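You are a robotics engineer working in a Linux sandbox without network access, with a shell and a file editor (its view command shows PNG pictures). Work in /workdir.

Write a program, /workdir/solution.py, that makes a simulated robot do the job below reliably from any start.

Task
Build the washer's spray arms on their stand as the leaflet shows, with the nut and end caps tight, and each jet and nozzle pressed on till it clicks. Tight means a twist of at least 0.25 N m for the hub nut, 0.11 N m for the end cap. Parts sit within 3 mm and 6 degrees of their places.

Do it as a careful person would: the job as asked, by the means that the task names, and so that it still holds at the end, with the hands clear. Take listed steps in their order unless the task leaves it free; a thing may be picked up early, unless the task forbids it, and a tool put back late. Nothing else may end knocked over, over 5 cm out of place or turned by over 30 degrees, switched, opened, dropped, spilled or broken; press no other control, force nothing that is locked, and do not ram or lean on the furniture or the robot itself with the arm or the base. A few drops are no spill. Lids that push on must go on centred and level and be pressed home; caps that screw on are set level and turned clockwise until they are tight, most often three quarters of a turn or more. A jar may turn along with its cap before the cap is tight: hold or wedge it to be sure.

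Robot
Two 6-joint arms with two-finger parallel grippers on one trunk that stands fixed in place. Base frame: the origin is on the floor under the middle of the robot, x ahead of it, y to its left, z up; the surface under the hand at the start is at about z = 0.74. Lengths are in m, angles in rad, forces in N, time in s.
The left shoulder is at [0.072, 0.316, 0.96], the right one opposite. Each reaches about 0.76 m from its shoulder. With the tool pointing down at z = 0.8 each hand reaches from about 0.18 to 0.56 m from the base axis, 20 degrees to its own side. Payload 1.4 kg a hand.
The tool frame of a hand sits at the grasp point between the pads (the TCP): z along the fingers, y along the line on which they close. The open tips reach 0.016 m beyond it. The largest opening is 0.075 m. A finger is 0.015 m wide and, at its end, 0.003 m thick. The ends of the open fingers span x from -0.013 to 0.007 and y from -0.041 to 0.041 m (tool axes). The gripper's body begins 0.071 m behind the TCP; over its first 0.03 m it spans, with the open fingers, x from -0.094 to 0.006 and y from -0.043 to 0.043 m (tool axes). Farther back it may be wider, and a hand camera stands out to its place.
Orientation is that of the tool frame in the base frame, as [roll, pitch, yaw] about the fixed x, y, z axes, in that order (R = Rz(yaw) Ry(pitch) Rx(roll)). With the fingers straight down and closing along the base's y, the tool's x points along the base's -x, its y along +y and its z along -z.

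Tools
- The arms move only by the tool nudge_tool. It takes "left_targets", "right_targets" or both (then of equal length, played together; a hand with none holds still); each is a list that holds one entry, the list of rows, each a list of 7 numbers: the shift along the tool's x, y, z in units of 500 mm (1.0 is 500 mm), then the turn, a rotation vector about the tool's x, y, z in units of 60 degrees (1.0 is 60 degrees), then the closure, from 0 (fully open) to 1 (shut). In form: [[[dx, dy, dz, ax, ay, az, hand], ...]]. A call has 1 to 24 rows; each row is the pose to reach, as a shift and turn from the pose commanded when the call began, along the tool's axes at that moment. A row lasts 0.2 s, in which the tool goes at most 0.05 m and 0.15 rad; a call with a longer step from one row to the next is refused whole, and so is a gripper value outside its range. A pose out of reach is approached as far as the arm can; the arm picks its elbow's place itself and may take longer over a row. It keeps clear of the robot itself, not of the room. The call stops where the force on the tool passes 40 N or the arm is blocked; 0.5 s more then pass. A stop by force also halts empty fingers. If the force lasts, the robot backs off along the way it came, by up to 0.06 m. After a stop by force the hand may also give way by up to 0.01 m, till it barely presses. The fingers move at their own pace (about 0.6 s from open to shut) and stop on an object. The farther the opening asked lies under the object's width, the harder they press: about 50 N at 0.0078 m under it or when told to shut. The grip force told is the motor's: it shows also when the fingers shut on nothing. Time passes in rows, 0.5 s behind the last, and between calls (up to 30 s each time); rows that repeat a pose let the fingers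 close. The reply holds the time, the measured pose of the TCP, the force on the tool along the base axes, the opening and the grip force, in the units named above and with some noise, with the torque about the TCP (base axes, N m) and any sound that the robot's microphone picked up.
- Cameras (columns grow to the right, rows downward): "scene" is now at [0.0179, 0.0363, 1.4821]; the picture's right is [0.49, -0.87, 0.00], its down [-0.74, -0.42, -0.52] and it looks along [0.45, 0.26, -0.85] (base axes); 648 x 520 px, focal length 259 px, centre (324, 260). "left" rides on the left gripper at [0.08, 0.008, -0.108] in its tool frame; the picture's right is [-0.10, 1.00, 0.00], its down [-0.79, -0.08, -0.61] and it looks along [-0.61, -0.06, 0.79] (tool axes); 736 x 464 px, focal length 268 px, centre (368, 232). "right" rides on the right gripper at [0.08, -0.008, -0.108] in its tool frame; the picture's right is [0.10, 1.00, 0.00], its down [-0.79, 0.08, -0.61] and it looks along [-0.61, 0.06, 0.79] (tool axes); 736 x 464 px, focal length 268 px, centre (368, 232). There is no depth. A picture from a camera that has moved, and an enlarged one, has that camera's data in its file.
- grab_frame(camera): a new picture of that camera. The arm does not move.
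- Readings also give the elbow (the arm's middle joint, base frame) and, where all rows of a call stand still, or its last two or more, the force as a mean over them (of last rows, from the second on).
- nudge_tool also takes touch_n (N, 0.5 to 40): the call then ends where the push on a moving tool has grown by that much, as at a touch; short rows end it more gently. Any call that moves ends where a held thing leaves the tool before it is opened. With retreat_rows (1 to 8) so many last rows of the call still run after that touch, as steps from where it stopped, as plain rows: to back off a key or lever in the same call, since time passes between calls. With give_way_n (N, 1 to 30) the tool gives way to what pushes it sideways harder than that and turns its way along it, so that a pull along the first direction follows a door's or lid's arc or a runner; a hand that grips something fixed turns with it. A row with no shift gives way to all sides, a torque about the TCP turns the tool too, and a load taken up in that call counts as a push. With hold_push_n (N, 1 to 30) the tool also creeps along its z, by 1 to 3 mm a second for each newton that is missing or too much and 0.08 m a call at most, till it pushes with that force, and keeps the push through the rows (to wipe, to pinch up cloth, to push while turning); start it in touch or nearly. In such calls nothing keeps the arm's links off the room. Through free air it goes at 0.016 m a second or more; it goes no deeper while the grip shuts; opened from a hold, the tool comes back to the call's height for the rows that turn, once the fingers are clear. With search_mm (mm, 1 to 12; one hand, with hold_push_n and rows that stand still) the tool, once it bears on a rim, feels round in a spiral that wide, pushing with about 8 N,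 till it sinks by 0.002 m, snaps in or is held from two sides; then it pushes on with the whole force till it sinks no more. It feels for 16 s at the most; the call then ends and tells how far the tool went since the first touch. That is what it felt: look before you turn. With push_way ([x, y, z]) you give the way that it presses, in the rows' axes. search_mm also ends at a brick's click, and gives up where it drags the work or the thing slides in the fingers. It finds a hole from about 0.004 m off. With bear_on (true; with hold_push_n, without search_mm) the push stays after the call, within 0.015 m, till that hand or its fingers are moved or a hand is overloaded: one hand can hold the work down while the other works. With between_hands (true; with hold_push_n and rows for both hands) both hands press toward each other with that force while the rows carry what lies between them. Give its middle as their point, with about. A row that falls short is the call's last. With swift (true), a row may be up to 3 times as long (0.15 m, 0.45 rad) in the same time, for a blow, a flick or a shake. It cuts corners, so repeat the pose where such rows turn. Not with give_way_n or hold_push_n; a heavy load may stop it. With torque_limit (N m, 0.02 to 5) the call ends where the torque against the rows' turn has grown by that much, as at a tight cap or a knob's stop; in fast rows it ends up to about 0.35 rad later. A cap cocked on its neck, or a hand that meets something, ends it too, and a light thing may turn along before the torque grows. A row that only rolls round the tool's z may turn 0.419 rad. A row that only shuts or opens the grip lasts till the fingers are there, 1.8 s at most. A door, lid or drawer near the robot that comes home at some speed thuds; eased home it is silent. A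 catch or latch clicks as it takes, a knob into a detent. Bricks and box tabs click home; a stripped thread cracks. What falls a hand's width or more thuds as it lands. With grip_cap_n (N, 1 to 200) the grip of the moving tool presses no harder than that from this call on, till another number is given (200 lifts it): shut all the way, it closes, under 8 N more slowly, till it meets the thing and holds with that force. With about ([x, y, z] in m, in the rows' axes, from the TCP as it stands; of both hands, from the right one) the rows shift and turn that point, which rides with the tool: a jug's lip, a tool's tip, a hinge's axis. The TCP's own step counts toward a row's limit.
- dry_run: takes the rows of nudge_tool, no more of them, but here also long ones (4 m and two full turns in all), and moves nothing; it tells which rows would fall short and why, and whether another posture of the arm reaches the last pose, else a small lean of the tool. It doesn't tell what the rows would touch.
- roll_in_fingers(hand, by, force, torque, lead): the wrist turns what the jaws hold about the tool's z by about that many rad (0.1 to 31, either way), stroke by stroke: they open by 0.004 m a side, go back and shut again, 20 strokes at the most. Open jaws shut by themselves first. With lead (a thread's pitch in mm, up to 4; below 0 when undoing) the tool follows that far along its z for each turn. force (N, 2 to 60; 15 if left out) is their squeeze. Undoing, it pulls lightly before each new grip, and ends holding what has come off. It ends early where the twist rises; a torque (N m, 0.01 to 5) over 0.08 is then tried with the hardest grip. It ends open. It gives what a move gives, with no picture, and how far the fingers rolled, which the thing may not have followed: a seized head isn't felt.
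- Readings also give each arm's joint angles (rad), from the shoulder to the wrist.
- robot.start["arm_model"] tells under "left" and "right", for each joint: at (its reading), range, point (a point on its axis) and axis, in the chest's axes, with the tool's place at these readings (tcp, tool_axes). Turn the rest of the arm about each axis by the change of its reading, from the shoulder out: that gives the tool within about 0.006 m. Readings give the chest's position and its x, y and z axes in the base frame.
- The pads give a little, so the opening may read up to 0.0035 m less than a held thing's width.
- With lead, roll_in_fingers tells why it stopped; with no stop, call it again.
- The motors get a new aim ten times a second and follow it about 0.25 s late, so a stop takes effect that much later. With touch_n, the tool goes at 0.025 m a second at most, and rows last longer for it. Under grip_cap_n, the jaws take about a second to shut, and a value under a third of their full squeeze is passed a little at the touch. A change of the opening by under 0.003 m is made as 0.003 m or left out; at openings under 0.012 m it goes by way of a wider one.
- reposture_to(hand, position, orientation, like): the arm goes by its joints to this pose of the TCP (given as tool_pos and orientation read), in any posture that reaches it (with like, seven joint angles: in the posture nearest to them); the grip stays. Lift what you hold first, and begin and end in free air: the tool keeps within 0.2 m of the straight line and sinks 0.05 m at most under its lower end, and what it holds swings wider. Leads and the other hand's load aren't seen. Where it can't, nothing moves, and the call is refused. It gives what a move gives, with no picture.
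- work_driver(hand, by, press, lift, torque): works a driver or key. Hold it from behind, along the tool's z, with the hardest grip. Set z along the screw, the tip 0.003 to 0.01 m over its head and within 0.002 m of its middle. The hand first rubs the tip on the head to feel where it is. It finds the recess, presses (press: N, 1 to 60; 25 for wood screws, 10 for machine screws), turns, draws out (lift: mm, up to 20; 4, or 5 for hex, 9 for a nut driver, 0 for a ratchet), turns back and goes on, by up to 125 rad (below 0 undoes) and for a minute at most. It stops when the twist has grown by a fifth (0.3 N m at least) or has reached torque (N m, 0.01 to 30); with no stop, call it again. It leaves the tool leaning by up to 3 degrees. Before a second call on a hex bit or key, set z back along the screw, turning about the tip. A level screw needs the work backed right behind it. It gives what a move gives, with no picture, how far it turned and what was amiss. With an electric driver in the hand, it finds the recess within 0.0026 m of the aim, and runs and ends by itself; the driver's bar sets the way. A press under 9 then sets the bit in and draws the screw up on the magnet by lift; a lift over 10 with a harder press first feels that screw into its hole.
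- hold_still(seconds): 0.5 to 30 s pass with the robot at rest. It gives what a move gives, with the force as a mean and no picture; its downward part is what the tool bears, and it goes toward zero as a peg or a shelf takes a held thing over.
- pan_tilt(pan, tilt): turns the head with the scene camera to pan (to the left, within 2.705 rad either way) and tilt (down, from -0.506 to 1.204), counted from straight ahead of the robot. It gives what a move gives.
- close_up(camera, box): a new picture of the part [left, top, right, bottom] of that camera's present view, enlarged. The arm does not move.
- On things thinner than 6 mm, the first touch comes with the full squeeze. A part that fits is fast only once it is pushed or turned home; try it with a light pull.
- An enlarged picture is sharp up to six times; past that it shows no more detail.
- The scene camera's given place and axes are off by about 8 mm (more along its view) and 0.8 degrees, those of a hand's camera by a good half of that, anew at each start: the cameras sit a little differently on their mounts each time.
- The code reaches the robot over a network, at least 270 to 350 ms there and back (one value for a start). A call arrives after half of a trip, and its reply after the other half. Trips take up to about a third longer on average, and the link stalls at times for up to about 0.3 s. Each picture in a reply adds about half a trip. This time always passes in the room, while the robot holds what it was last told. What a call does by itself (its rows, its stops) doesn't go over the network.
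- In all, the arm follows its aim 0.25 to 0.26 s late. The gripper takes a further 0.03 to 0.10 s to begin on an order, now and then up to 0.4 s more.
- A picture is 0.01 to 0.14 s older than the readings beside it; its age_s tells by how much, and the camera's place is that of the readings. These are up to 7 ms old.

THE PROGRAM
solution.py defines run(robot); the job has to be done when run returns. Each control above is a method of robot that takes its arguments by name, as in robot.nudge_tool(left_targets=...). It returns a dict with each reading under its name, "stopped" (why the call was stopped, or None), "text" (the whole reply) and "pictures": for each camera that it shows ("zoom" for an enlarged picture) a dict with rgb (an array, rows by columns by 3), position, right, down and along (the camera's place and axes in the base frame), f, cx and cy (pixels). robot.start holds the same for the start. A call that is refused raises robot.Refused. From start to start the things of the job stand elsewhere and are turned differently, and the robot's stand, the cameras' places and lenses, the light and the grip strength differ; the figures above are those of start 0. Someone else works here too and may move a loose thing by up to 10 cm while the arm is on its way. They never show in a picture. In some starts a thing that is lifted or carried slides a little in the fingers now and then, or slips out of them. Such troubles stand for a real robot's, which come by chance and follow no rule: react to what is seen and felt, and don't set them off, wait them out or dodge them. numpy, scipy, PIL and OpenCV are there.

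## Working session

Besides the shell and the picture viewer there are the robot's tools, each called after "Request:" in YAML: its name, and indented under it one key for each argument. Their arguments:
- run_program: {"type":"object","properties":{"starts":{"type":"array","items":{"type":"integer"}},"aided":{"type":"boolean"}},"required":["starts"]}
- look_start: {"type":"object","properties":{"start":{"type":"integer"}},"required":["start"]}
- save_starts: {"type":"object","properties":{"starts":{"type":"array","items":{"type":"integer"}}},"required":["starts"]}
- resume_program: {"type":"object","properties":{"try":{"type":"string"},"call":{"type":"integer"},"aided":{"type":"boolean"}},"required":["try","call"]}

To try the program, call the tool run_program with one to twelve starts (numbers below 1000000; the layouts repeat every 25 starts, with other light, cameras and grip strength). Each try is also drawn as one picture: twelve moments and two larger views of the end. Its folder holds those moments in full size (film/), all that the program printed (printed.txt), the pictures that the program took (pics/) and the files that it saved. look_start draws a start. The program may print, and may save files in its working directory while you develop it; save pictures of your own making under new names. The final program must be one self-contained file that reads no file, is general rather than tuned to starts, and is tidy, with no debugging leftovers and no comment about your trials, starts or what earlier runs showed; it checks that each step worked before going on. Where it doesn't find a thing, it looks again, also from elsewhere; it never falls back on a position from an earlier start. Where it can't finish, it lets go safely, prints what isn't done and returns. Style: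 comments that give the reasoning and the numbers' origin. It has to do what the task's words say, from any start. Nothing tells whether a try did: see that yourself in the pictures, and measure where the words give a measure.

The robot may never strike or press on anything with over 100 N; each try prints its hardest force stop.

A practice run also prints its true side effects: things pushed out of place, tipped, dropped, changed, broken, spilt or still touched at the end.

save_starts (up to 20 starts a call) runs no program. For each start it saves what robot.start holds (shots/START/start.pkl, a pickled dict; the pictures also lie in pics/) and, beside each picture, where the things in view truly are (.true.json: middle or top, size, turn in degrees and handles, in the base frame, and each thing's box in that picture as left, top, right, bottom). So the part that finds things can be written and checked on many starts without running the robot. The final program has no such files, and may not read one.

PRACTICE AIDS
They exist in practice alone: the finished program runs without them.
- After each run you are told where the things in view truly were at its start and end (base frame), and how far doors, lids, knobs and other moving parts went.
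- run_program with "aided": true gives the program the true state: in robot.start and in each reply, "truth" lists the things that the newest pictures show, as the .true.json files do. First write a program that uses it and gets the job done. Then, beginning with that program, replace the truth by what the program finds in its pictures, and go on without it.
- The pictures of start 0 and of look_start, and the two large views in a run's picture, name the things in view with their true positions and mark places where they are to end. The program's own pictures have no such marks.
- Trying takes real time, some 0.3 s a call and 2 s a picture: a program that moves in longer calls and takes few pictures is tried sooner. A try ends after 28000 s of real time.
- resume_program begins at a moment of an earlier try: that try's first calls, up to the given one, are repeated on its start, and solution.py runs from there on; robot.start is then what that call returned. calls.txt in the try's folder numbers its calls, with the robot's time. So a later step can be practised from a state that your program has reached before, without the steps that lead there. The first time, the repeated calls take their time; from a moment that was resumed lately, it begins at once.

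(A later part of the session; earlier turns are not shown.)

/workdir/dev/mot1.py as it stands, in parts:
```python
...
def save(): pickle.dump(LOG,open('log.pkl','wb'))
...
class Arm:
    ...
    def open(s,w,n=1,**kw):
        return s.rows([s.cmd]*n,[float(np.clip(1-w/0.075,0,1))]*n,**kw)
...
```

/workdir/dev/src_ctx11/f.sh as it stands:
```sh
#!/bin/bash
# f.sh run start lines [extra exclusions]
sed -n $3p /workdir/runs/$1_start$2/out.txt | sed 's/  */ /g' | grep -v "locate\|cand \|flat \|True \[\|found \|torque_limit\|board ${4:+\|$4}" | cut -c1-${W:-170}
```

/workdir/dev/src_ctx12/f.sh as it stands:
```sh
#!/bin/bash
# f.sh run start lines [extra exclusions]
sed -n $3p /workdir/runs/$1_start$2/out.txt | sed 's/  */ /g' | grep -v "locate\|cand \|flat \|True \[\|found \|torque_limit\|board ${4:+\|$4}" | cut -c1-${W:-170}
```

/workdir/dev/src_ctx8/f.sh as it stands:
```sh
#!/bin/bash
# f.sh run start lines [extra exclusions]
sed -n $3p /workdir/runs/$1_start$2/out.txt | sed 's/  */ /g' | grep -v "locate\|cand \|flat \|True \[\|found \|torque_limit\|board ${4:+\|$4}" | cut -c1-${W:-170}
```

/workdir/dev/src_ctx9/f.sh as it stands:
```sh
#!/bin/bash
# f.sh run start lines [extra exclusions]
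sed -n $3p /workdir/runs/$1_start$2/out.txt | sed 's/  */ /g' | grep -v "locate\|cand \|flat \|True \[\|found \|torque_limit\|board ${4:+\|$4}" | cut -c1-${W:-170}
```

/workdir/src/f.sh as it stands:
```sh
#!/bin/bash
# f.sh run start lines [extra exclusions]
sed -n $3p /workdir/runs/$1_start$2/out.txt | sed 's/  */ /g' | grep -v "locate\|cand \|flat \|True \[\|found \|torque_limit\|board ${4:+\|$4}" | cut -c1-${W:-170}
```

```bash
cd /workdir/src && sed -n '/seat 3/,$p' /workdir/runs/035_start6/out.txt | grep -v "cand\|settle\|dip\|   flat\|found \(jet\|nozzle\|cap\|washer\|nut\)" | cut -c1-260 | head -100
```

```text
---- seat 3 rinse arm
      locate rinse arm [(0.41, 20), (0.5, 16), (0.67, 3), (0.8, 1), (0.79, 1), (0.8, 1), (0.79, 1)]
   inspect rinse arm 0.8 [ 2.1  2.1 -0.6] [-0.0116  0.0049  0.9999] ground 0.7379
   plan rinse arm 3.6 left tilts [10, 10] roomy 1 1 to None
      locate rinse arm [(0.16, 1)]
   hover rinse arm 0.16 [-19.5   9.9   0.8  -0.4   0.4  -0.1]
SETBACK the rinse arm has been moved [('fill', 2446), ('fetch', 2392), ('pick', 1631), ('approach', 1618)]
=== checkpoint setback call 211 t 457
   truth [('arm stand', [0.388, 0.434, 0.802], 0), ('bearing ring', [0.388, 0.435, 0.784], 0), ('wash arm', [0.388, 0.435, 0.804], 0), ('arm spacer', [0.387, 0.433, 0.818], 0), ('rinse arm', [0.378, 0.011, 0.751], 0), ('thrust washer', [0.605, 0.18, 0.76], 0)]
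      locate rinse arm [(0.23, 26), (0.25, 53), (0.39, 39), (0.25, 39), (0.38, 42), (0.46, 41), (0.38, 32)]
      locate rinse arm [(0.26, 20), (0.22, 20), (0.27, 40), (0.33, 40), (0.29, 44), (0.16, 40), (0.29, 27)]
      locate rinse arm [(0.26, 14), (0.24, 14), (0.24, 21), (0.22, 2), (0.26, 20), (0.27, 11), (0.24, 22)]
   found rinse arm 0.46 [0.4279 0.4402 0.7754] 41
      locate jet [(0.82, 7), (0.84, 2), (0.86, 3), (0.86, 3), (0.85, 1), (0.85, 1), (0.85, 1), (0.84, 2), (0.85, 2), (0.86, 3), (0.84, 2)]
      locate jet [(0.9, 4), (0.56, 97), (0.89, 1), (0.9, 3), (0.92, 2), (0.91, 2), (0.91, 2), (0.91, 2), (0.91, 3), (0.92, 3), (0.92, 3)]
      locate jet [(0.41, 122), (0.41, 84), (0.37, 87), (0.3, 91), (0.31, 87), (0.44, 80), (0.44, 79), (0.41, 74), (0.37, 83), (0.41, 86), (0.41, 85)]
      locate jet [(0.33, 156), (0.33, 89), (0.35, 90), (0.37, 114), (0.34, 89), (0.35, 93), (0.31, 88), (0.32, 87), (0.36, 92), (0.39, 102), (0.32, 98)]
      locate jet [(0.27, 158), (0.35, 91), (0.32, 92), (0.42, 69), (0.45, 111), (0.45, 111), (0.43, 105), (0.43, 105), (0.45, 110), (0.45, 111), (0.45, 111)]
      locate jet [(0.31, 82), (0.37, 59), (0.3, 96), (0.35, 110), (0.37, 63), (0.37, 64), (0.37, 63), (0.33, 63), (0.38, 65), (0.39, 66), (0.37, 64)]
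      locate nozzle [(0.82, 2), (0.62, 85), (0.83, 3), (0.83, 3), (0.83, 2), (0.83, 2), (0.83, 2), (0.82, 2), (0.82, 2), (0.83, 2), (0.83, 2)]
      locate nozzle [(0.83, 9), (0.77, 12), (0.76, 27), (0.85, 3), (0.85, 2), (0.85, 2), (0.85, 2), (0.85, 2), (0.85, 2), (0.85, 1), (0.85, 1)]
      locate nozzle [(0.74, 113), (0.74, 114), (0.86, 12), (0.86, 13), (0.88, 1), (0.88, 1), (0.88, 1), (0.88, 1), (0.88, 1), (0.88, 1), (0.88, 1)]
      locate nozzle [(0.64, 93), (0.74, 10), (0.69, 90), (0.68, 89), (0.72, 2), (0.72, 2), (0.73, 2), (0.72, 2), (0.72, 2), (0.72, 1), (0.73, 2)]
      locate nozzle [(0.33, 82), (0.25, 100), (0.32, 90), (0.35, 83), (0.38, 89), (0.14, 89), (0.35, 84), (0.36, 87), (0.35, 91), (0.36, 92), (0.09, 94)]
      locate nozzle [(0.07, 88), (0.07, 179), (0.08, 91), (0.06, 92), (0.07, 88), (0.07, 87), (0.08, 85), (0.08, 82), (0.08, 93), (0.06, 95), (0.06, 96)]
      locate thrust washer [(0.76, 15), (0.98, 0), (0.98, 1), (0.98, 2), (0.98, 1), (0.98, 2), (0.98, 2), (0.98, 1), (0.98, 1), (0.98, 2), (0.98, 2)]
      locate thrust washer [(0.15, 23), (0.18, 20), (0.17, 6), (0.25, 25), (0.25, 26), (0.22, 27), (0.25, 24), (0.24, 24), (0.22, 27), (0.23, 29), (0.21, 32)]
      locate thrust washer [(0.1, 21), (0.09, 23), (0.09, 2), (0.15, 22), (0.16, 23), (0.15, 23), (0.14, 19), (0.17, 19), (0.13, 25), (0.14, 31), (0.14, 28)]
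      locate thrust washer [(0.23, 27), (0.24, 20), (0.3, 21), (0.22, 19), (0.26, 3), (0.25, 9), (0.18, 7), (0.22, 7), (0.28, 14), (0.29, 15), (0.32, 14)]
      locate thrust washer [(0.13, 23), (0.1, 18), (0.07, 2), (0.15, 26), (0.15, 21), (0.16, 28), (0.14, 26), (0.16, 26), (0.14, 28), (0.17, 36), (0.18, 35)]
      locate thrust washer [(0.2, 21), (0.14, 5), (0.25, 25), (0.28, 21), (0.27, 23), (0.28, 23), (0.21, 14), (0.23, 13), (0.25, 21), (0.29, 28), (0.3, 29)]
      locate thrust washer [(0.14, 26), (0.16, 20), (0.14, 3), (0.21, 25), (0.24, 24), (0.24, 25), (0.25, 24), (0.23, 22), (0.22, 27), (0.18, 33), (0.27, 30)]
   found thrust washer 1.08 [0.5943 0.1898 0.76  ] 2
      locate end cap [(0.45, 18), (0.38, 177), (0.38, 91), (0.49, 67), (0.52, 113), (0.48, 114), (0.47, 109), (0.49, 113), (0.47, 115), (0.44, 119), (0.54, 118)]
      locate end cap [(0.22, 89), (0.29, 115), (0.08, 88), (0.3, 85), (0.28, 93), (0.3, 81), (0.3, 80), (0.1, 82), (0.1, 83), (0.3, 86), (0.25, 87)]
      locate end cap [(0.52, 86), (0.63, 86), (0.63, 83), (0.91, 112), (0.9, 69), (0.81, 114), (0.93, 110), (0.9, 108), (0.9, 114), (0.72, 117), (0.36, 120)]
      locate end cap [(0.34, 90), (0.38, 87), (0.38, 26), (0.37, 3), (0.37, 89), (0.39, 87), (0.36, 83), (0.39, 81), (0.37, 85), (0.32, 89), (0.33, 92)]
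   found end cap 0.95 [0.3712 0.0178 0.7554] 110
      locate hub nut [(0.81, 12), (0.74, 13), (0.74, 20), (0.83, 10), (0.8, 3), (0.84, 2), (0.82, 2), (0.8, 4), (0.86, 5), (0.85, 5), (0.83, 3)]
      locate hub nut [(0.47, 89), (0.45, 91), (0.64, 108), (0.55, 90), (0.78, 72), (0.76, 73), (0.36, 66), (0.38, 70), (0.75, 73), (0.77, 73), (0.77, 73)]
      locate hub nut [(0.33, 90), (0.21, 92), (0.3, 93), (0.25, 91), (0.26, 92), (0.18, 85), (0.21, 83), (0.34, 91), (0.32, 91), (0.33, 96), (0.31, 96)]
      locate hub nut [(0.38, 67), (0.36, 88), (0.36, 88), (0.35, 3), (0.41, 113), (0.15, 90), (0.36, 79), (0.36, 83), (0.29, 87), (0.19, 95), (0.16, 92)]
      locate hub nut [(0.15, 22), (0.17, 157), (0.19, 65), (0.18, 115), (0.23, 154), (0.21, 149), (0.23, 147), (0.22, 146), (0.22, 152), (0.21, 156), (0.12, 160)]
      locate hub nut [(0.26, 91), (0.26, 86), (0.22, 95), (0.38, 65), (0.5, 117), (0.44, 117), (0.51, 112), (0.49, 110), (0.47, 116), (0.36, 125), (0.35, 128)]
      locate hub nut [(0.39, 92), (0.5, 120), (0.53, 68), (0.44, 89), (0.54, 93), (0.47, 92), (0.34, 85), (0.42, 85), (0.55, 92), (0.47, 103), (0.52, 103)]
   found hub nut 0.96 [0.384  0.1439 0.75  ] 5
      locate rinse arm [(0.11, 41), (0.13, 22), (0.09, 46), (0.02, 31), (0.16, 42), (0.11, 54), (0.15, 34)]
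   inspect rinse arm 0.16 [13.   5.1 -1.2] [-0.4373 -0.5148  0.7374] ground 0.7538
      locate rinse arm [(0.04, 22), (0.11, 22), (0.11, 44), (0.04, 31), (0.1, 22), (0.06, 52), (0.13, 34)]
   inspect rinse arm 0.13 [-45.9 -12.1  -1. ] [-0.4272 -0.3594  0.8297] ground 0.7563
SETBACK the rinse arm is not where it was [('fill', 2446), ('fetch', 2385), ('inspect', 1568)]
=== checkpoint setback call 225 t 486
   truth [('arm stand', [0.388, 0.434, 0.802], 0), ('bearing ring', [0.388, 0.435, 0.784], 0), ('wash arm', [0.388, 0.435, 0.804], 0), ('arm spacer', [0.387, 0.433, 0.818], 0), ('rinse arm', [0.378, 0.011, 0.751], 0), ('thrust washer', [0.605, 0.18, 0.76], 0)]
      locate rinse arm [(0.27, 40), (0.37, 39), (0.27, 53), (0.27, 44), (0.36, 42), (0.55, 41), (0.38, 32)]
      locate rinse arm [(0.25, 20), (0.22, 20), (0.32, 44), (0.32, 39), (0.35, 44), (0.33, 57), (0.24, 38)]
      locate rinse arm [(0.03, 42), (0.09, 43), (0.07, 22), (0.15, 1), (0.1, 22), (0.14, 9), (0.1, 11)]
   found rinse arm 0.43 [0.4277 0.4401 0.7758] 41
      locate jet [(0.84, 1), (0.83, 1), (0.84, 2), (0.85, 2), (0.84, 1), (0.84, 1), (0.83, 1), (0.84, 1), (0.84, 2), (0.84, 2), (0.84, 2)]
      locate jet [(0.92, 3), (0.93, 2), (0.94, 2), (0.93, 2), (0.93, 2), (0.94, 2), (0.93, 2), (0.93, 2), (0.94, 2), (0.94, 2), (0.94, 2)]
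      locate jet [(0.41, 83), (0.32, 93), (0.37, 87), (0.36, 91), (0.36, 88), (0.43, 79), (0.43, 79), (0.43, 74), (0.34, 82), (0.41, 85), (0.41, 84)]
      locate jet [(0.35, 162), (0.34, 89), (0.35, 113), (0.26, 95), (0.35, 90), (0.35, 92), (0.32, 89), (0.32, 88), (0.37, 94), (0.39, 101), (0.39, 99)]
      locate jet [(0.39, 24), (0.37, 90), (0.38, 91), (0.43, 69), (0.45, 111), (0.45, 111), (0.43, 105), (0.43, 104), (0.44, 111), (0.45, 111), (0.44, 111)]
      locate jet [(0.32, 95), (0.29, 63), (0.34, 110), (0.38, 60), (0.44, 112), (0.45, 112), (0.2, 106), (0.19, 108), (0.43, 112), (0.4, 119), (0.45, 112)]
      locate nozzle [(0.82, 2), (0.63, 85), (0.83, 2), (0.82, 3), (0.83, 1), (0.83, 2), (0.82, 2), (0.83, 2), (0.83, 1), (0.82, 1), (0.82, 1)]
      locate nozzle [(0.58, 113), (0.63, 92), (0.79, 27), (0.84, 3), (0.84, 2), (0.84, 2), (0.84, 2), (0.84, 2), (0.84, 2), (0.84, 1), (0.84, 1)]
      locate nozzle [(0.73, 113), (0.73, 114), (0.86, 12), (0.86, 13), (0.88, 1), (0.89, 1), (0.88, 1), (0.88, 1), (0.88, 1), (0.88, 1), (0.88, 1)]
      locate nozzle [(0.74, 8), (0.64, 92), (0.7, 90), (0.7, 88), (0.74, 2), (0.73, 3), (0.73, 3), (0.74, 2), (0.73, 3), (0.73, 8), (0.73, 4)]
      locate nozzle [(0.38, 88), (0.21, 94), (0.36, 83), (0.3, 88), (0.35, 84), (0.36, 87), (0.38, 80), (0.37, 79), (0.37, 83), (0.34, 97), (0.33, 96)]
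      locate nozzle [(0.07, 88), (0.05, 114), (-0.07, 90), (0.06, 115), (0.03, 64), (0.08, 86), (0.04, 79), (0.03, 80), (0.03, 88), (0.05, 97), (0.04, 97)]
      locate thrust washer [(0.77, 15), (0.98, 1), (0.98, 1), (0.98, 2), (0.98, 1), (0.98, 2), (0.98, 2), (0.98, 1), (0.98, 1), (0.98, 2), (0.98, 2)]
      locate thrust washer [(0.16, 21), (0.16, 1), (0.2, 29), (0.21, 24), (0.23, 24), (0.22, 25), (0.2, 22), (0.24, 19), (0.25, 26), (0.23, 31), (0.23, 26)]
      locate thrust washer [(0.09, 23), (0.12, 22), (0.1, 1), (0.12, 21), (0.15, 24), (0.08, 7), (0.1, 10), (0.08, 10), (0.11, 9), (0.07, 10), (0.08, 6)]
      locate thrust washer [(0.23, 26), (0.24, 19), (0.28, 21), (0.22, 19), (0.23, 4), (0.28, 19), (0.32, 14), (0.26, 16), (0.24, 20), (0.26, 24), (0.26, 23)]
      locate thrust washer [(0.06, 21), (0.06, 3), (0.13, 28), (0.12, 25), (0.13, 19), (0.15, 28), (0.14, 26), (0.05, 23), (0.15, 30), (0.16, 36), (0.18, 35)]
      locate thrust washer [(0.16, 24), (0.19, 23), (0.16, 21), (0.29, 21), (0.27, 22), (0.24, 26), (0.27, 20), (0.28, 20), (0.29, 21), (0.3, 32), (0.3, 32)]
      locate thrust washer [(0.21, 22), (0.23, 3), (0.25, 20), (0.25, 18), (0.24, 21), (0.24, 12), (0.24, 7), (0.2, 4), (0.17, 8), (0.19, 14), (0.24, 12)]
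   found thrust washer 1.08 [0.5944 0.1898 0.76  ] 2
      locate end cap [(0.38, 176), (0.48, 15), (0.39, 93), (0.48, 67), (0.49, 112), (0.51, 112), (0.46, 109), (0.49, 112), (0.48, 114), (0.47, 119), (0.47, 120)]
      locate end cap [(0.3, 152), (0.26, 90), (0.13, 89), (0.21, 91), (0.26, 88), (0.24, 88), (0.28, 81), (0.29, 84), (0.27, 87), (0.25, 88), (0.16, 94)]
      locate end cap [(0.56, 154), (0.64, 86), (0.62, 83), (0.92, 112), (0.9, 69), (0.81, 114), (0.93, 110), (0.9, 108), (0.89, 114), (0.69, 118), (0.4, 120)]
      locate end cap [(0.33, 91), (0.41, 92), (0.43, 88), (0.52, 90), (0.49, 93), (0.44, 91), (0.47, 86), (0.52, 87), (0.53, 93), (0.51, 94), (0.44, 96)]
   found end cap 0.95 [0.3711 0.0178 0.7554] 110
      locate hub nut [(0.82, 12), (0.75, 13), (0.73, 20), (0.82, 10), (0.82, 3), (0.82, 2), (0.81, 2), (0.8, 4), (0.86, 5), (0.86, 5), (0.83, 3)]
      locate hub nut [(0.51, 88), (0.49, 87), (0.69, 108), (0.55, 90), (0.76, 72), (0.76, 73), (0.36, 66), (0.39, 70), (0.75, 72), (0.76, 74), (0.74, 73)]
      locate hub nut [(0.25, 89), (0.29, 90), (0.31, 93), (0.23, 89), (0.32, 92), (0.18, 94), (0.24, 85), (0.33, 85), (0.34, 92), (0.35, 100), (0.15, 101)]
      locate hub nut [(0.11, 178), (0.12, 27), (0.16, 115), (0.2, 153), (0.18, 65), (0.17, 150), (0.18, 145), (0.21, 148), (0.19, 152), (0.17, 157), (0.18, 158)]
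      locate hub nut [(0.32, 90), (0.35, 89), (0.33, 87), (0.44, 114), (0.35, 3), (0.31, 113), (0.24, 104), (0.38, 110), (0.42, 113), (0.56, 122), (0.43, 122)]
      locate hub nut [(0.24, 92), (0.26, 90), (0.26, 4), (0.31, 69), (0.44, 113), (0.43, 115), (0.24, 102), (0.29, 103), (0.41, 114), (0.28, 129), (0.37, 125)]
      locate hub nut [(0.31, 87), (0.3, 87), (0.34, 89), (0.39, 66), (0.45, 116), (0.38, 119), (0.28, 105), (0.3, 105), (0.44, 116), (0.37, 120), (0.37, 122)]
   found hub nut 0.96 [0.3841 0.144  0.75  ] 5
      locate jet [(0.41, 83), (0.32, 93), (0.37, 87), (0.36, 91), (0.36, 88), (0.43, 79), (0.43, 79), (0.43, 74), (0.34, 82), (0.41, 85), (0.41, 84)]
      locate jet [(0.39, 24), (0.37, 90), (0.38, 91), (0.43, 69), (0.45, 111), (0.45, 111), (0.43, 105), (0.43, 104), (0.44, 111), (0.45, 111), (0.44, 111)]
      locate jet [(0.29, 2), (0.34, 58), (0.31, 95), (0.37, 111), (0.37, 63), (0.37, 63), (0.37, 63), (0.34, 63), (0.38, 65), (0.38, 65), (0.38, 64)]
      locate jet [(0.32, 122), (0.37, 58), (0.32, 85), (0.33, 86), (0.38, 82), (0.36, 83), (0.38, 80), (0.36, 79), (0.35, 80), (0.37, 82), (0.36, 84)]
      locate end cap [(0.3, 152), (0.26, 90), (0.13, 89), (0.21, 91), (0.26, 88), (0.24, 88), (0.28, 81), (0.29, 84), (0.27, 87), (0.25, 88), (0.16, 94)]
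      locate end cap [(0.33, 91), (0.41, 92), (0.43, 88), (0.52, 90), (0.49, 93), (0.44, 91), (0.47, 86), (0.52, 87), (0.53, 93), (0.51, 94), (0.44, 96)]
      locate end cap [(0.36, 90), (0.37, 89), (0.36, 86), (0.37, 1), (0.37, 90), (0.19, 90), (0.36, 84), (0.35, 84), (0.36, 90), (0.21, 92), (0.2, 91)]
      locate rinse arm [(0.03, 3), (0.17, 37), (0.11, 22), (0.17, 40), (-0.0, 22), (0.1, 51), (0.2, 31)]
   inspect rinse arm 0.2 [15.5  2.5 -1.7] [-0.3419 -0.3882  0.8558] ground 0.7567
      locate rinse arm [(0.06, 45), (0.13, 44), (0.06, 44), (0.01, 22), (0.09, 17), (0.11, 52), (0.1, 34)]
```

```bash
cd /workdir/src && ./f.sh 035 6 '1,$' 'settle\|dip\|posture\|misses\|stand \[\|bear\|rating' | awk 'NR<=150' | cut -c1-200 | tail -120
```

```text
calibrated left [ 0.1 0.6 -0.3 1.2 1. -0.2] [ 1.9 -0.4 8. -0.5 -0. 0. ] [-11.5 3.9 -0.1 -0.2 -0.1 0.4] [0. 0.02 0.01 0.26 0.09 0.01 0.14 0.08 0.02 0.01 0.2 0.03]
calibrated right [-1.9 0.5 0.4 3.3 -0.7 1.8] [ 2.7 4.1 -1.6 0.3 -0. -0. ] [-1.9 2.9 -0.1 -0.4 -0.1 1.2] [ 0. 0.04 0.05 -0.02 0.2 0.01 0.19 0.09 0.06 0.13 0.16 0.05]
=== checkpoint calibrated call 67 t 181
 narrow way 0 0 0 0.3
 inspect rinse arm 0.79 [ 1.1 0.8 -2.4] [-0.003 -0.0008 1. ] ground 0.7552
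 plan rinse arm 3.3 left tilts [30, 30] roomy 1 1 to (array([0.46, 0. , 0.74]), array([0., 0., 1.]))
 hover rinse arm 0.66 [-1.2 -2.1 -0.7 0.2 -0.1 -0.3]
 shut 0.0436 56.8 [-1.2 -0.1 -1.4 0.2 0.8 -0.1]
 grip rinse arm 0.59 0.81 change [-1.4 -0.1 -0.5 0.1 0.4 0.1] middle [-1.7 -0.1 12.9] width 0.0436
 grip rinse arm 0.71 0.91 change [ 0.1 -0.1 1.6 -0.1 -0.3 0. ] middle [-1.6 -0.1 14.4] width 0.0436
 put [-0.7 0.6 3.5 0.6 0.7 0. ]
=== checkpoint placed call 98 t 257
 narrow way 14 0.19 0.19 0
 shut 0.0504 57.4 [ 0.6 1. 0.8 -0.2 -0.2 0.1]
 guide [0.83] [0.88] [-0.3 -1.7 0.1 -0.1 -0.1 -0.2] sd [0.2 0.1 0.2 0. 0.1 0.1]
 guide [0.86] [0.89] [-0.4 0.5 0.1 0. 0. 0.1] sd [0.1 0.1 0.1 0. 0.1 0.1]
 entered [-0.7 -0.6 51.8] [-2.0, -1.4, 2.4] 0.0504
 lowered [ 1.2 -0.4 0.7] [0.2, -0.1, 2.8] 0.0504
 guide [0.79] [0.92] [ 0.3 -0.3 0.5 -0.1 -0.1 0. ] sd [0.1 0.1 0.1 0. 0.1 0.1]
---- seat 1 wash arm
 inspect wash arm 0.68 [-0.1 4.7 -4.9] [ 0.0132 -0.0067 0.9999] ground 0.7562
 plan wash arm 3.4 left tilts [5, 5] roomy 1 1 to None
 hover wash arm 0.71 [ 0.8 0.5 -1.2 -0. 0.1 -0.3]
 shut 0.0478 56.7 [ 1.3 1.4 0.9 -0.6 0.1 0. ]
 grip wash arm 0.57 0.7 change [-0.5 0.4 -0.5 -0.3 -0.4 0.1] middle [ 1.4 0.3 11. ] width 0.0478
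 guide [0.75] [0.84] [-0.3 1.1 -0.1 -0. 0.1 -0.1] sd [0.3 0.1 0.4 0. 0.1 0.1]
 grip wash arm 0.59 0.84 change [-0.1 0.4 0.3 -0.3 0.2 0.1] middle [ 1.3 0.6 11.3] width 0.0478
 guide [0.99] [1.0] [ 0. -0.4 0.1 -0.1 -0.2 -0. ] sd [0.8 0.6 0.1 0.5 0.4 0. ]
 entered [-1.5 -0.6 40.1] [-2.7, -1.2, -1.3] 0.0478
 lowered [ 1. -0. 0.5] [-0.9, 0.6, 0.1] 0.0478
 guide [0.87] [0.94] [-0.3 -0.3 0.3 0.1 0.1 -0. ] sd [0.1 0.1 0.1 0. 0. 0.1]
 mounted wash arm 0.71 0.76 [-0.1 -0.3 -1.3 -0.1 0.3 0.2] [0.67 0.73 0.74 0.68 0.73 0.59 0.46 0.29 0.23 0.24 0.23 0.24 0.18 0.14 0.13 0.15 0.14]
=== checkpoint wash arm call 158 t 364
---- seat 2 spacer
 inspect spacer 0.97 [0.7 0.3 0.9] [ 0.2032 -0.1984 0.9588] ground 0.7409
 plan spacer 7.3 left tilts [36, 50] roomy 1 1 to (array([0.34, 0.22, 0.74]), array([0., 0., 1.]))
 hover spacer 0.97 [-0.9 -2.3 0.4 -0. -0. -0.1]
 shut 0.0448 56.9 [ 1.7 -0.1 0.8 0.6 0.1 -0.6]
 grip spacer 0.96 0.85 change [ 0.4 0.8 -3. -0.5 1. 0.5] middle [ 3.6 0.7 10.4] width 0.0448
 grip spacer 0.96 0.85 change [-0.3 -0.8 1.1 0.1 0.3 0.2] middle [ 3.3 -0. 11.6] width 0.0448
 put [-2.6 3.1 2.9 1. 0.5 0.1]
 inspect spacer 0.97 [ 0.4 -0.3 -0.6] [-0.0088 0.0024 1. ] ground 0.7391
 plan spacer 3.5 left tilts [5, 5] roomy 1 1 to None
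 hover spacer 0.97 [ 0.5 -0.3 -0.6 -0.1 -0.7 0.1]
 shut 0.0448 56.5 [ 2.6 -0.7 0.7 0.1 0.4 1.4]
 grip spacer 0.85 0.7 change [ 0.5 -0.4 -0.3 0.4 1.5 0.2] middle [ 2.7 -0.3 11.4] width 0.0448
 guide [0.75] [0.84] [ 1. -0.9 -1.7 -0.2 -0.2 -0.1] sd [0.2 0.1 0.4 0.3 0.3 0.1]
 post 0.94 [-0.1 -0.2 0.6 0. 0. -0.2]
 grip spacer 0.84 0.65 change [-0.1 0.7 0.1 -0.2 -1.1 0.2] middle [ 2.8 0.4 11.5] width 0.0448
 guide [0.63] [0.82] [ 0. 1.2 -0.1 -0.4 0.1 0.5] sd [0.2 0.1 0.3 0.3 0.3 0. ]
 post 0.85 [-0. 0.1 0.9 0. 0. -0.1]
 entered [-1.6 -0.8 23.1] [-2.3, -0.2, 2.6] 0.0448
 lowered [-1.2 -1.1 -0.4] [2.1, -0.9, 6.3] 0.0448
 guide [0.7] [0.75] [-0.9 0.5 0.4 0.1 0.1 -0. ] sd [0.2 0.2 0.4 0.3 0.2 0. ]
 post 0.94 [-0.1 -0.5 0.3 0.1 -0. -0. ]
 mounted spacer 0.86 0.54 [-0.5 0.8 -2.1 -1.3 -0.1 0. ] [0.81 0.82 0.82 0.8 0.81 0.78 0.7 0.59 0.49 0.41 0.4 0.38 0.37 0.33 0.28 0.26 0.22]
=== checkpoint spacer call 206 t 446
---- seat 3 rinse arm
 inspect rinse arm 0.8 [ 2.1 2.1 -0.6] [-0.0116 0.0049 0.9999] ground 0.7379
 plan rinse arm 3.6 left tilts [10, 10] roomy 1 1 to None
 hover rinse arm 0.16 [-19.5 9.9 0.8 -0.4 0.4 -0.1]
SETBACK the rinse arm has been moved [('fill', 2446), ('fetch', 2392), ('pick', 1631), ('approach', 1618)]
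=== checkpoint setback call 211 t 457
 inspect rinse arm 0.16 [13. 5.1 -1.2] [-0.4373 -0.5148 0.7374] ground 0.7538
 inspect rinse arm 0.13 [-45.9 -12.1 -1. ] [-0.4272 -0.3594 0.8297] ground 0.7563
SETBACK the rinse arm is not where it was [('fill', 2446), ('fetch', 2385), ('inspect', 1568)]
=== checkpoint setback call 225 t 486
 inspect rinse arm 0.2 [15.5 2.5 -1.7] [-0.3419 -0.3882 0.8558] ground 0.7567
 inspect rinse arm 0.13 [-5.4 33.1 -0.6] [-0.49 -0.4845 0.7247] ground 0.7545
SETBACK the rinse arm is not where it was [('fill', 2446), ('fetch', 2385), ('inspect', 1568)]
=== checkpoint setback call 239 t 516
 truth [('arm stand', [0.388, 0.434, 0.802], 0), ('wash arm', [0.388, 0.435, 0.804], 0), ('arm spacer', [0.387, 0.433, 0.818], 0), ('rinse arm', [0.378, 0.011, 0.751], 0)
 guide [0.69] [0.88] [-1.3 -0.6 0.2 0.1 0.1 -0.1] sd [0.1 0.1 0.2 0.2 0.2 0. ]
 post 0.91 [-0.2 -0.5 -0. -0. 0. 0.1]
 mounted rinse arm 0.23 0.47 [0.2 0.1 8.1 0. 0. 0. ] [0.27 0.26 0.26 0.27 0.26 0.26 0.26 0.28 0.27 0.3 0.3 0.28 0.26 0.24 0.22 0.21 0.18]
 narrow way 0 0 0 0.3
=== checkpoint setback call 282 t 639
 guide [0.69] [0.89] [-1.3 -1. 0.4 0.1 0.1 -0.1] sd [0.1 0.1 0.2 0.2 0.2 0. ]
 post 0.9 [-0.2 -0.5 0. -0. -0. -0. ]
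 mounted rinse arm 0.22 0.44 [ 0.3 -0. 8.5 -0.8 0.1 -0. ] [0.28 0.27 0.25 0.26 0.26 0.26 0.26 0.26 0.27 0.29 0.29 0.26 0.25 0.24 0.22 0.2 0.2 ]
 inspect rinse arm 0.4 [ 4.2 -5.2 0.4] [0.4623 0.4671 0.7538] ground 0.7411
 blocker None
SETBACK no hand can get at the rinse arm [('fill', 2446), ('fetch', 2389), ('get_at', 2375)]
=== checkpoint setback call 302 t 689
 truth [('arm stand', [0.388, 0.434, 0.802], 0), ('wash arm', [0.388, 0.435, 0.804], 0), ('arm spacer', [0.387, 0.433, 0.818], 0), ('rinse arm', [0.378, 0.011, 0.751], 0)
 inspect rinse arm 0.17 [11. 5.8 -0.6] [-0.3867 -0.4366 0.8123] ground 0.7555
 inspect rinse arm 0.04 [ -0.9 -37.9 -5. ] [-0.3214 -0.263 0.9097] ground 0.7477
SETBACK the rinse arm is not where it was [('fill', 2446), ('fetch', 2385), ('inspect', 1568)]
=== checkpoint setback call 316 t 722
 truth [('arm stand', [0.388, 0.434, 0.802], 0), ('wash arm', [0.388, 0.435, 0.804], 0), ('arm spacer', [0.387, 0.433, 0.818], 0), ('rinse arm', [0.378, 0.011, 0.751], 0)
 guide [0.7] [0.88] [-1.1 -0.5 0.4 0.1 0. 0.1] sd [0.1 0.1 0.2 0.2 0.2 0. ]
 post 0.9 [-0.2 -0.5 -0. -0.1 -0. -0.1]
 mounted rinse arm 0.21 0.39 [ 0.3 0.1 8.2 0.2 0. -0.3] [0.29 0.29 0.27 0.26 0.27 0.26 0.27 0.27 0.27 0.29 0.3 0.28 0.26 0.27 0.24 0.21 0.2 ]
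 inspect rinse arm 0.39 [ 2. -2.7 -0.7] [0.4629 0.4652 0.7545] ground 0.7406
 blocker None
SETBACK no hand can get at the rinse arm [('fill', 2446), ('fetch', 2389), ('get_at', 2375)]
=== checkpoint setback call 336 t 771
 truth [('arm stand', [0.388, 0.434, 0.802], 0), ('wash arm', [0.388, 0.435, 0.804], 0), ('arm spacer', [0.387, 0.433, 0.818], 0), ('rinse arm', [0.378, 0.011, 0.751], 0)
end {'n': 338, 'pics': 147, 't': 777.3, 'setbacks': 7}
```

```bash
cd /workdir/src && ls /workdir/runs/035_start6/dbg | grep bench; cat g_find.py c_parts.py; python -c "
from PIL import Image
import glob
f=sorted(glob.glob('/workdir/runs/035_start6/dbg/*bench*'))
f=[x for x in f if int(x.split('/')[-1][:4])>211][0];print(f)
Image.open(f).resize((1000,1000)).save('/workdir/pics/a.png')"
```

```text
0011_001_bench.jpg
0070_002_bench.jpg
0073_003_bench.jpg
0075_004_bench.jpg
0078_005_bench.jpg
0220_092_bench.jpg
0234_097_bench.jpg
0248_102_bench.jpg
0254_109_bench.jpg
0257_110_bench.jpg
0259_111_bench.jpg
0262_112_bench.jpg
0264_113_bench.jpg
0266_114_bench.jpg
0269_115_bench.jpg
0271_116_bench.jpg
0273_117_bench.jpg
0275_118_bench.jpg
0277_119_bench.jpg
0282_120_bench.jpg
0291_121_bench.jpg
0297_128_bench.jpg
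0300_129_bench.jpg
0311_132_bench.jpg
0325_137_bench.jpg
0331_144_bench.jpg
0334_145_bench.jpg
from f_cal import *
# ---------------------------------------------------------------- parts seen from close by

class Part:
    """A part at the pose T; `grip` is its pose in the tool while held, `seat` where it was mounted.
    It is `perched` if it stays on top of its seat and has to be taken off again."""

    def __init__(self, kind, T):
        self.kind, self.T, self.grip, self.seat, self.perched = kind, T, None, None, False

    @property
    def middle(self):
        return middle(self.kind, self.T)


def middle(kind, T):
    return apply(T, [0, 0, kind.height / 2])


def flat(z):
    """A level ground. Grounds are functions that give the height under each point."""
    return lambda X: z


def resting(kind, R, X, ground):
    """The pose with the axes R that has its middle over X and lies on the ground. The ground is
    taken a little inside the part's rim, lest a wall beside it count."""
    T = pose(R, X - R[:, 2] * kind.height / 2)
    P = apply(T, kind.feet)
    return shift(T, (ground(X + (0.7 if kind.round else 1) * (P - X)) - P[:, 2]).max() * UP)


def attitudes(kind, R):
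    """The ways that a part may have come to rest: on an end, on its side, or leaning on an edge."""
    if not kind.round:
        return [rz(heading_of(R[:, 0]) + yaw * DEG) @ rx(roll * DEG) for yaw in (-4, -2, 0, 2, 4) for roll in range(-44, 45, 22)]
    leans = ((0, 1), (22, 8), (65, 8), (90, 24), (115, 8), (158, 8), (180, 1))
    leans = leans[:2 if kind.height < 0.01 else 4] if kind.reversible else leans
    return [rz(2 * np.pi * k / n) @ ry(lean * DEG) for lean, n in leans for k in range(n)]


def leaning(T):
    """How far a part is from lying square on an end or on its side."""
    return abs((angle_between(T[:3, 2], UP) + np.pi / 4) % (np.pi / 2) - np.pi / 4)


def lowest(kind, T):
    return apply(T, kind.points)[:, 2].min()


def squared(kind, T, ground):
    """Takes the picture's error out of the pose of a part that lies square."""
    if leaning(T) > (6 if kind.round else 2) * DEG:
        return shift(T, max(0, TABLE - lowest(kind, T)) * UP)
    lean = angle_between(T[:3, 2], UP)
    back = rotm(unit(np.cross(UP, T[:3, 2])) * (np.round(lean / (np.pi / 2)) * np.pi / 2 - lean))
    square = resting(kind, back @ T[:3, :3], middle(kind, T), ground)
    return square if abs(square[2, 3] - T[2, 3]) < 0.007 else T


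def locate(view, kind, X, ground, reach, turns):
    """The rating and the pose of a part that rests within `reach` of X, turned in one of these ways."""
    grain = max(np.clip(kind.radius / 28, 0.35 * MM, MM), 0.6 * (X - view.eye) @ view.T[:3, 2] / view.f)
    search = Search(view.patch(X, kind.radius + kind.height / 2 + reach, grain), kind.tint, least=0.5 if kind.round else 0.25)
    view = view.behind(search.patch.hiders)

    def grounded(T):
        for _ in range(2):
            centre = middle(kind, T)
            height = middle(kind, resting(kind, T[:3, :3], centre, ground))[2]
            T = shift(T, view.on_level(view.project(centre), height) - centre)
        return T

    def polished(T):
        # The readings leave the height of the ground uncertain by 3 mm.
        prior = stiffness(np.eye(3), [0.02, 0.02, 0.003], 0.15 if len(turns) > 1 else 0.03)
        T = refine([view], kind.shape, T, T, prior, grain * np.array([5, 3, 2, 1.2]), kind.tint, kind.edge_count)[0]
        return search.map(kind.shape, T, 0, kind.edge_count)[0, 0], T

    # Most parts lie square, so a leaning pose has to fit a little better to be believed.
    worth = lambda fit: fit[0] - 0.05 * (kind.round and leaning(fit[1]) > 8 * DEG)
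    tries = sorted((search.best(kind.shape, resting(kind, R, X, ground), reach) for R in turns), key=worth)
    found = [polished(grounded(T)) for _, T in tries[-5:]]
    T = max(found, key=worth)[1]
    if len(turns) > 1:
        # The ways tried lie far apart, so the best one is varied once more.
        nudges = [rotm(9 * DEG * T[:3, :3] @ rz(a)[0]) for a in np.arange(6) * np.pi / 3] if kind.round else [
            rotm(a * DEG * T[:3, 0]) for a in (-10, 10)]
        found += [polished(pose(R, middle(kind, T)) @ shift(T, -middle(kind, T))) for R in nudges]
    say('      locate', kind.name, [(round(float(f[0]), 2), round(angle_between(f[1][:3, 2], UP) / DEG)) for f in found])  #DBG
    return max(found, key=worth)
from b_vis import *
# ---------------------------------------------------------------- the kit
# Sizes are in mm, as measured in close-ups. A part's origin is the middle of its underside,
# z is its axis, and x runs along an arm or along the stand's plate.

class Kind:
    def __init__(self, name, shape, width, height, bite, tint=None, length=None, kg=0.):
        self.name, self.shape, self.tint, self.kg = name, shape, tint, kg
        self.width, self.height = width * MM, height * MM     # where the fingers take it
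        self.bite = bite * MM                                 # fingertips above its underside
        self.round = length is None
        self.radius = (width if self.round else length) / 2 * MM
        self.most_tilt = np.pi if self.round else 35 * DEG     # past that the camera meets an arm's end
        self.reversible = name in ('bearing ring', 'spacer', 'thrust washer')
        self.convincing = 0.62 if self.round else 0.38      # a rating that chance edges do not reach
        self.lookalike = {'bearing ring': 0.22, 'thrust washer': 0.14, 'hub nut': 0.06, 'end cap': 0.03}.get(name, 0)
        self.edge_count = 240 if self.round else 800
        self.points = np.vstack([piece.points for piece in shape])
        along = np.linspace(-1, 1, 15) * self.radius
        self.skin = self.points[::3] if self.round else np.array(
            [(x, y * self.width / 2, z * self.height) for x in along for y in (-1, 1) for z in (0, 1)])
        self.feet = self.points if self.round else np.vstack([self.points, np.outer(np.linspace(-1, 1, 41), [self.radius, 0, 0])])


def blade(root, root_width, tip, tip_width, corner, height, side):
    """One wing of a spray arm: tapered, with round corners, its edges filleted by 3 mm."""
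    a, layers = np.linspace(0, np.pi / 2, 5), []
    for z, inset in ((0, 3), (0.9, 0.9), (3, 0), (height - 3, 0), (height - 0.9, 0.9), (height, 3)):
        r, w = corner - inset, root_width / 2 - inset
        half = np.vstack([np.c_[tip - corner + r * np.cos(a), tip_width / 2 - corner + r * np.sin(a), np.full(len(a), z)],
                          [root, w, z]])
        layers += [half, half * [1, -1, 1]]
    return Solid(np.vstack(layers) * [side, 1, 1] * MM, crease=2, weight=0.4)


def spout(x, r, bore, foot, top):
    """A nipple or a threaded neck on an arm, chamfered by 1 mm."""
    return [lathe((r, foot), (r, top - 1.05), (r - 1.05, top), x=x, n=20), Rim(circle(bore, top, x, 20), weight=3)]


def plug(r):
    """A jet or a nozzle: a chamfered top with a small bore, a groove, and the socket underneath."""
    return [lathe((r, 0), (r, 14.6), (r - 2, 18), crease=0.7), Rim(circle(1.75, 18, n=16)),
            Rim(circle(r, 9), 0, 1, False), Rim(circle(r - 2.9 if r > 9 else r - 2.3, 0), -1, 1)]


def hoop(r, bore, height):
    return [lathe((r, 0), (r, height)), Rim(circle(bore, height), 1, 1, False), Rim(circle(bore, 0), -1, 1, False)]


JET_X, NECK_X, NOZZLE_X = (-97.9, -51.8, 51.8, 97.9), (-152, 152), (-119.1, -62.6, 62.6, 119.1)
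BLUE, RED, GREEN, GOLD, DARK = (-.6, 0, .6), (.6, -.3, -.3), (-.6, .9, -.3), (.4, .2, -.6), (-1 / 3,) * 3

STAND = Kind('stand', [
    stack(oblong(100, 70, 3.5, 15), oblong(100, 70, 13.2, 15), oblong(99, 69, 14.2, 14), crease=2),
    lathe((25.2, 14.2), (25.2, 39.4)),
    stack(oblong(14, 9, 40), oblong(14, 9, 97.3), oblong(11.6, 6.6, 101.4), crease=1.2),
    lathe((4.9, 101.4), (4.9, 121), (3.6, 123), n=20, crease=2)], 18, 101, 44, length=245)
RING = Kind('bearing ring', hoop(26, 18, 8.6), 52, 8.6, 0.)
SPACER = Kind('spacer', hoop(23, 18, 19), 46, 19, 4., GREEN)
WASHER = Kind('thrust washer', hoop(18, 5.7, 4), 36, 4, -1.5, GOLD)
NUT = Kind('hub nut', [lathe((19.15, 6), (19.15, 18.7), (18, 20)), lathe((10, 0), (10, 6)),
                       Rim(circle(5.4, 20), 1, 3, False), Rim(circle(5.4, 0), -1, 3, False)], 38, 20, 5.)
CAP = Kind('end cap', [lathe((13.95, 0), (14.2, 2), (14.2, 15.5), (12.95, 18.9), crease=0.8),
                       Rim(circle(10.5, 0), -1, weight=1)], 28, 19, 4.)
JET = Kind('jet', plug(9.5), 19, 18, 3.5, BLUE)
NOZZLE = Kind('nozzle', plug(7.5), 15, 18, 3.5, RED)
WASH_ARM = Kind('wash arm', sum(
    [spout(x, 5.05, 2.4, 20, 27.8) for x in JET_X] + [spout(x, 9.1, 6, 20, 29.9) for x in NECK_X],
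    [stack(oblong(24, 24, 0), oblong(24, 24, 20)), Rim(oblong(14.5, 9.6, 20), blind=False),
     blade(24, 38, 170, 31, 13, 20, 1), blade(24, 38, 170, 31, 13, 20, -1)]), 48, 20, 4., length=340, kg=0.3)
RINSE_ARM = Kind('rinse arm', sum(
    [spout(x, 4.1, 1.9, 14, 21.9) for x in NOZZLE_X],
    [stack(oblong(22, 22, 0), oblong(22, 22, 14)), Rim(oblong(9.6, 14.6, 14), blind=False),
     blade(22, 24.2, 135, 19.7, 7, 14, 1), blade(22, 24.2, 135, 19.7, 7, 14, -1)]), 44, 14, 2.5, length=270, kg=0.15)


def block(x, y, a, b, top, corner=0):
    return Solid(np.vstack([oblong(a, b, z, corner) for z in (0, top)]) + [x * MM, y * MM, 0], crease=2)


# The parts lie on and round two boards, left and right of the stand; x points toward the leaflet.
BOARD = [block(0, 0, 175, 110, 8, 12)]
BOARD_Y = (0.305, -0.305)
RESTS = ([block(x, -75, 4, 25, 18) for x in (-110, 110)],
         [block(x, 75, 4, 25, 18) for x in (-85, 85)] + [block(-40, -55, 9, 9, 18, 8)])
PEGS = ([block(x, -10, 4, 4, 13) for x in (-135, -75, -15, 45)] + [block(x, 55, 7, 7, 12, 6) for x in (-135, -70)],
        [block(x, 15, 3, 3, 13) for x in (-135, -75, -15, 45)] + [block(-40, -55, 4, 4, 24)])
LEAFLET = [block(270, 0, 75, 213, 310)]     # stands behind the gap between the boards
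/workdir/runs/035_start6/dbg/0220_092_bench.jpg
```

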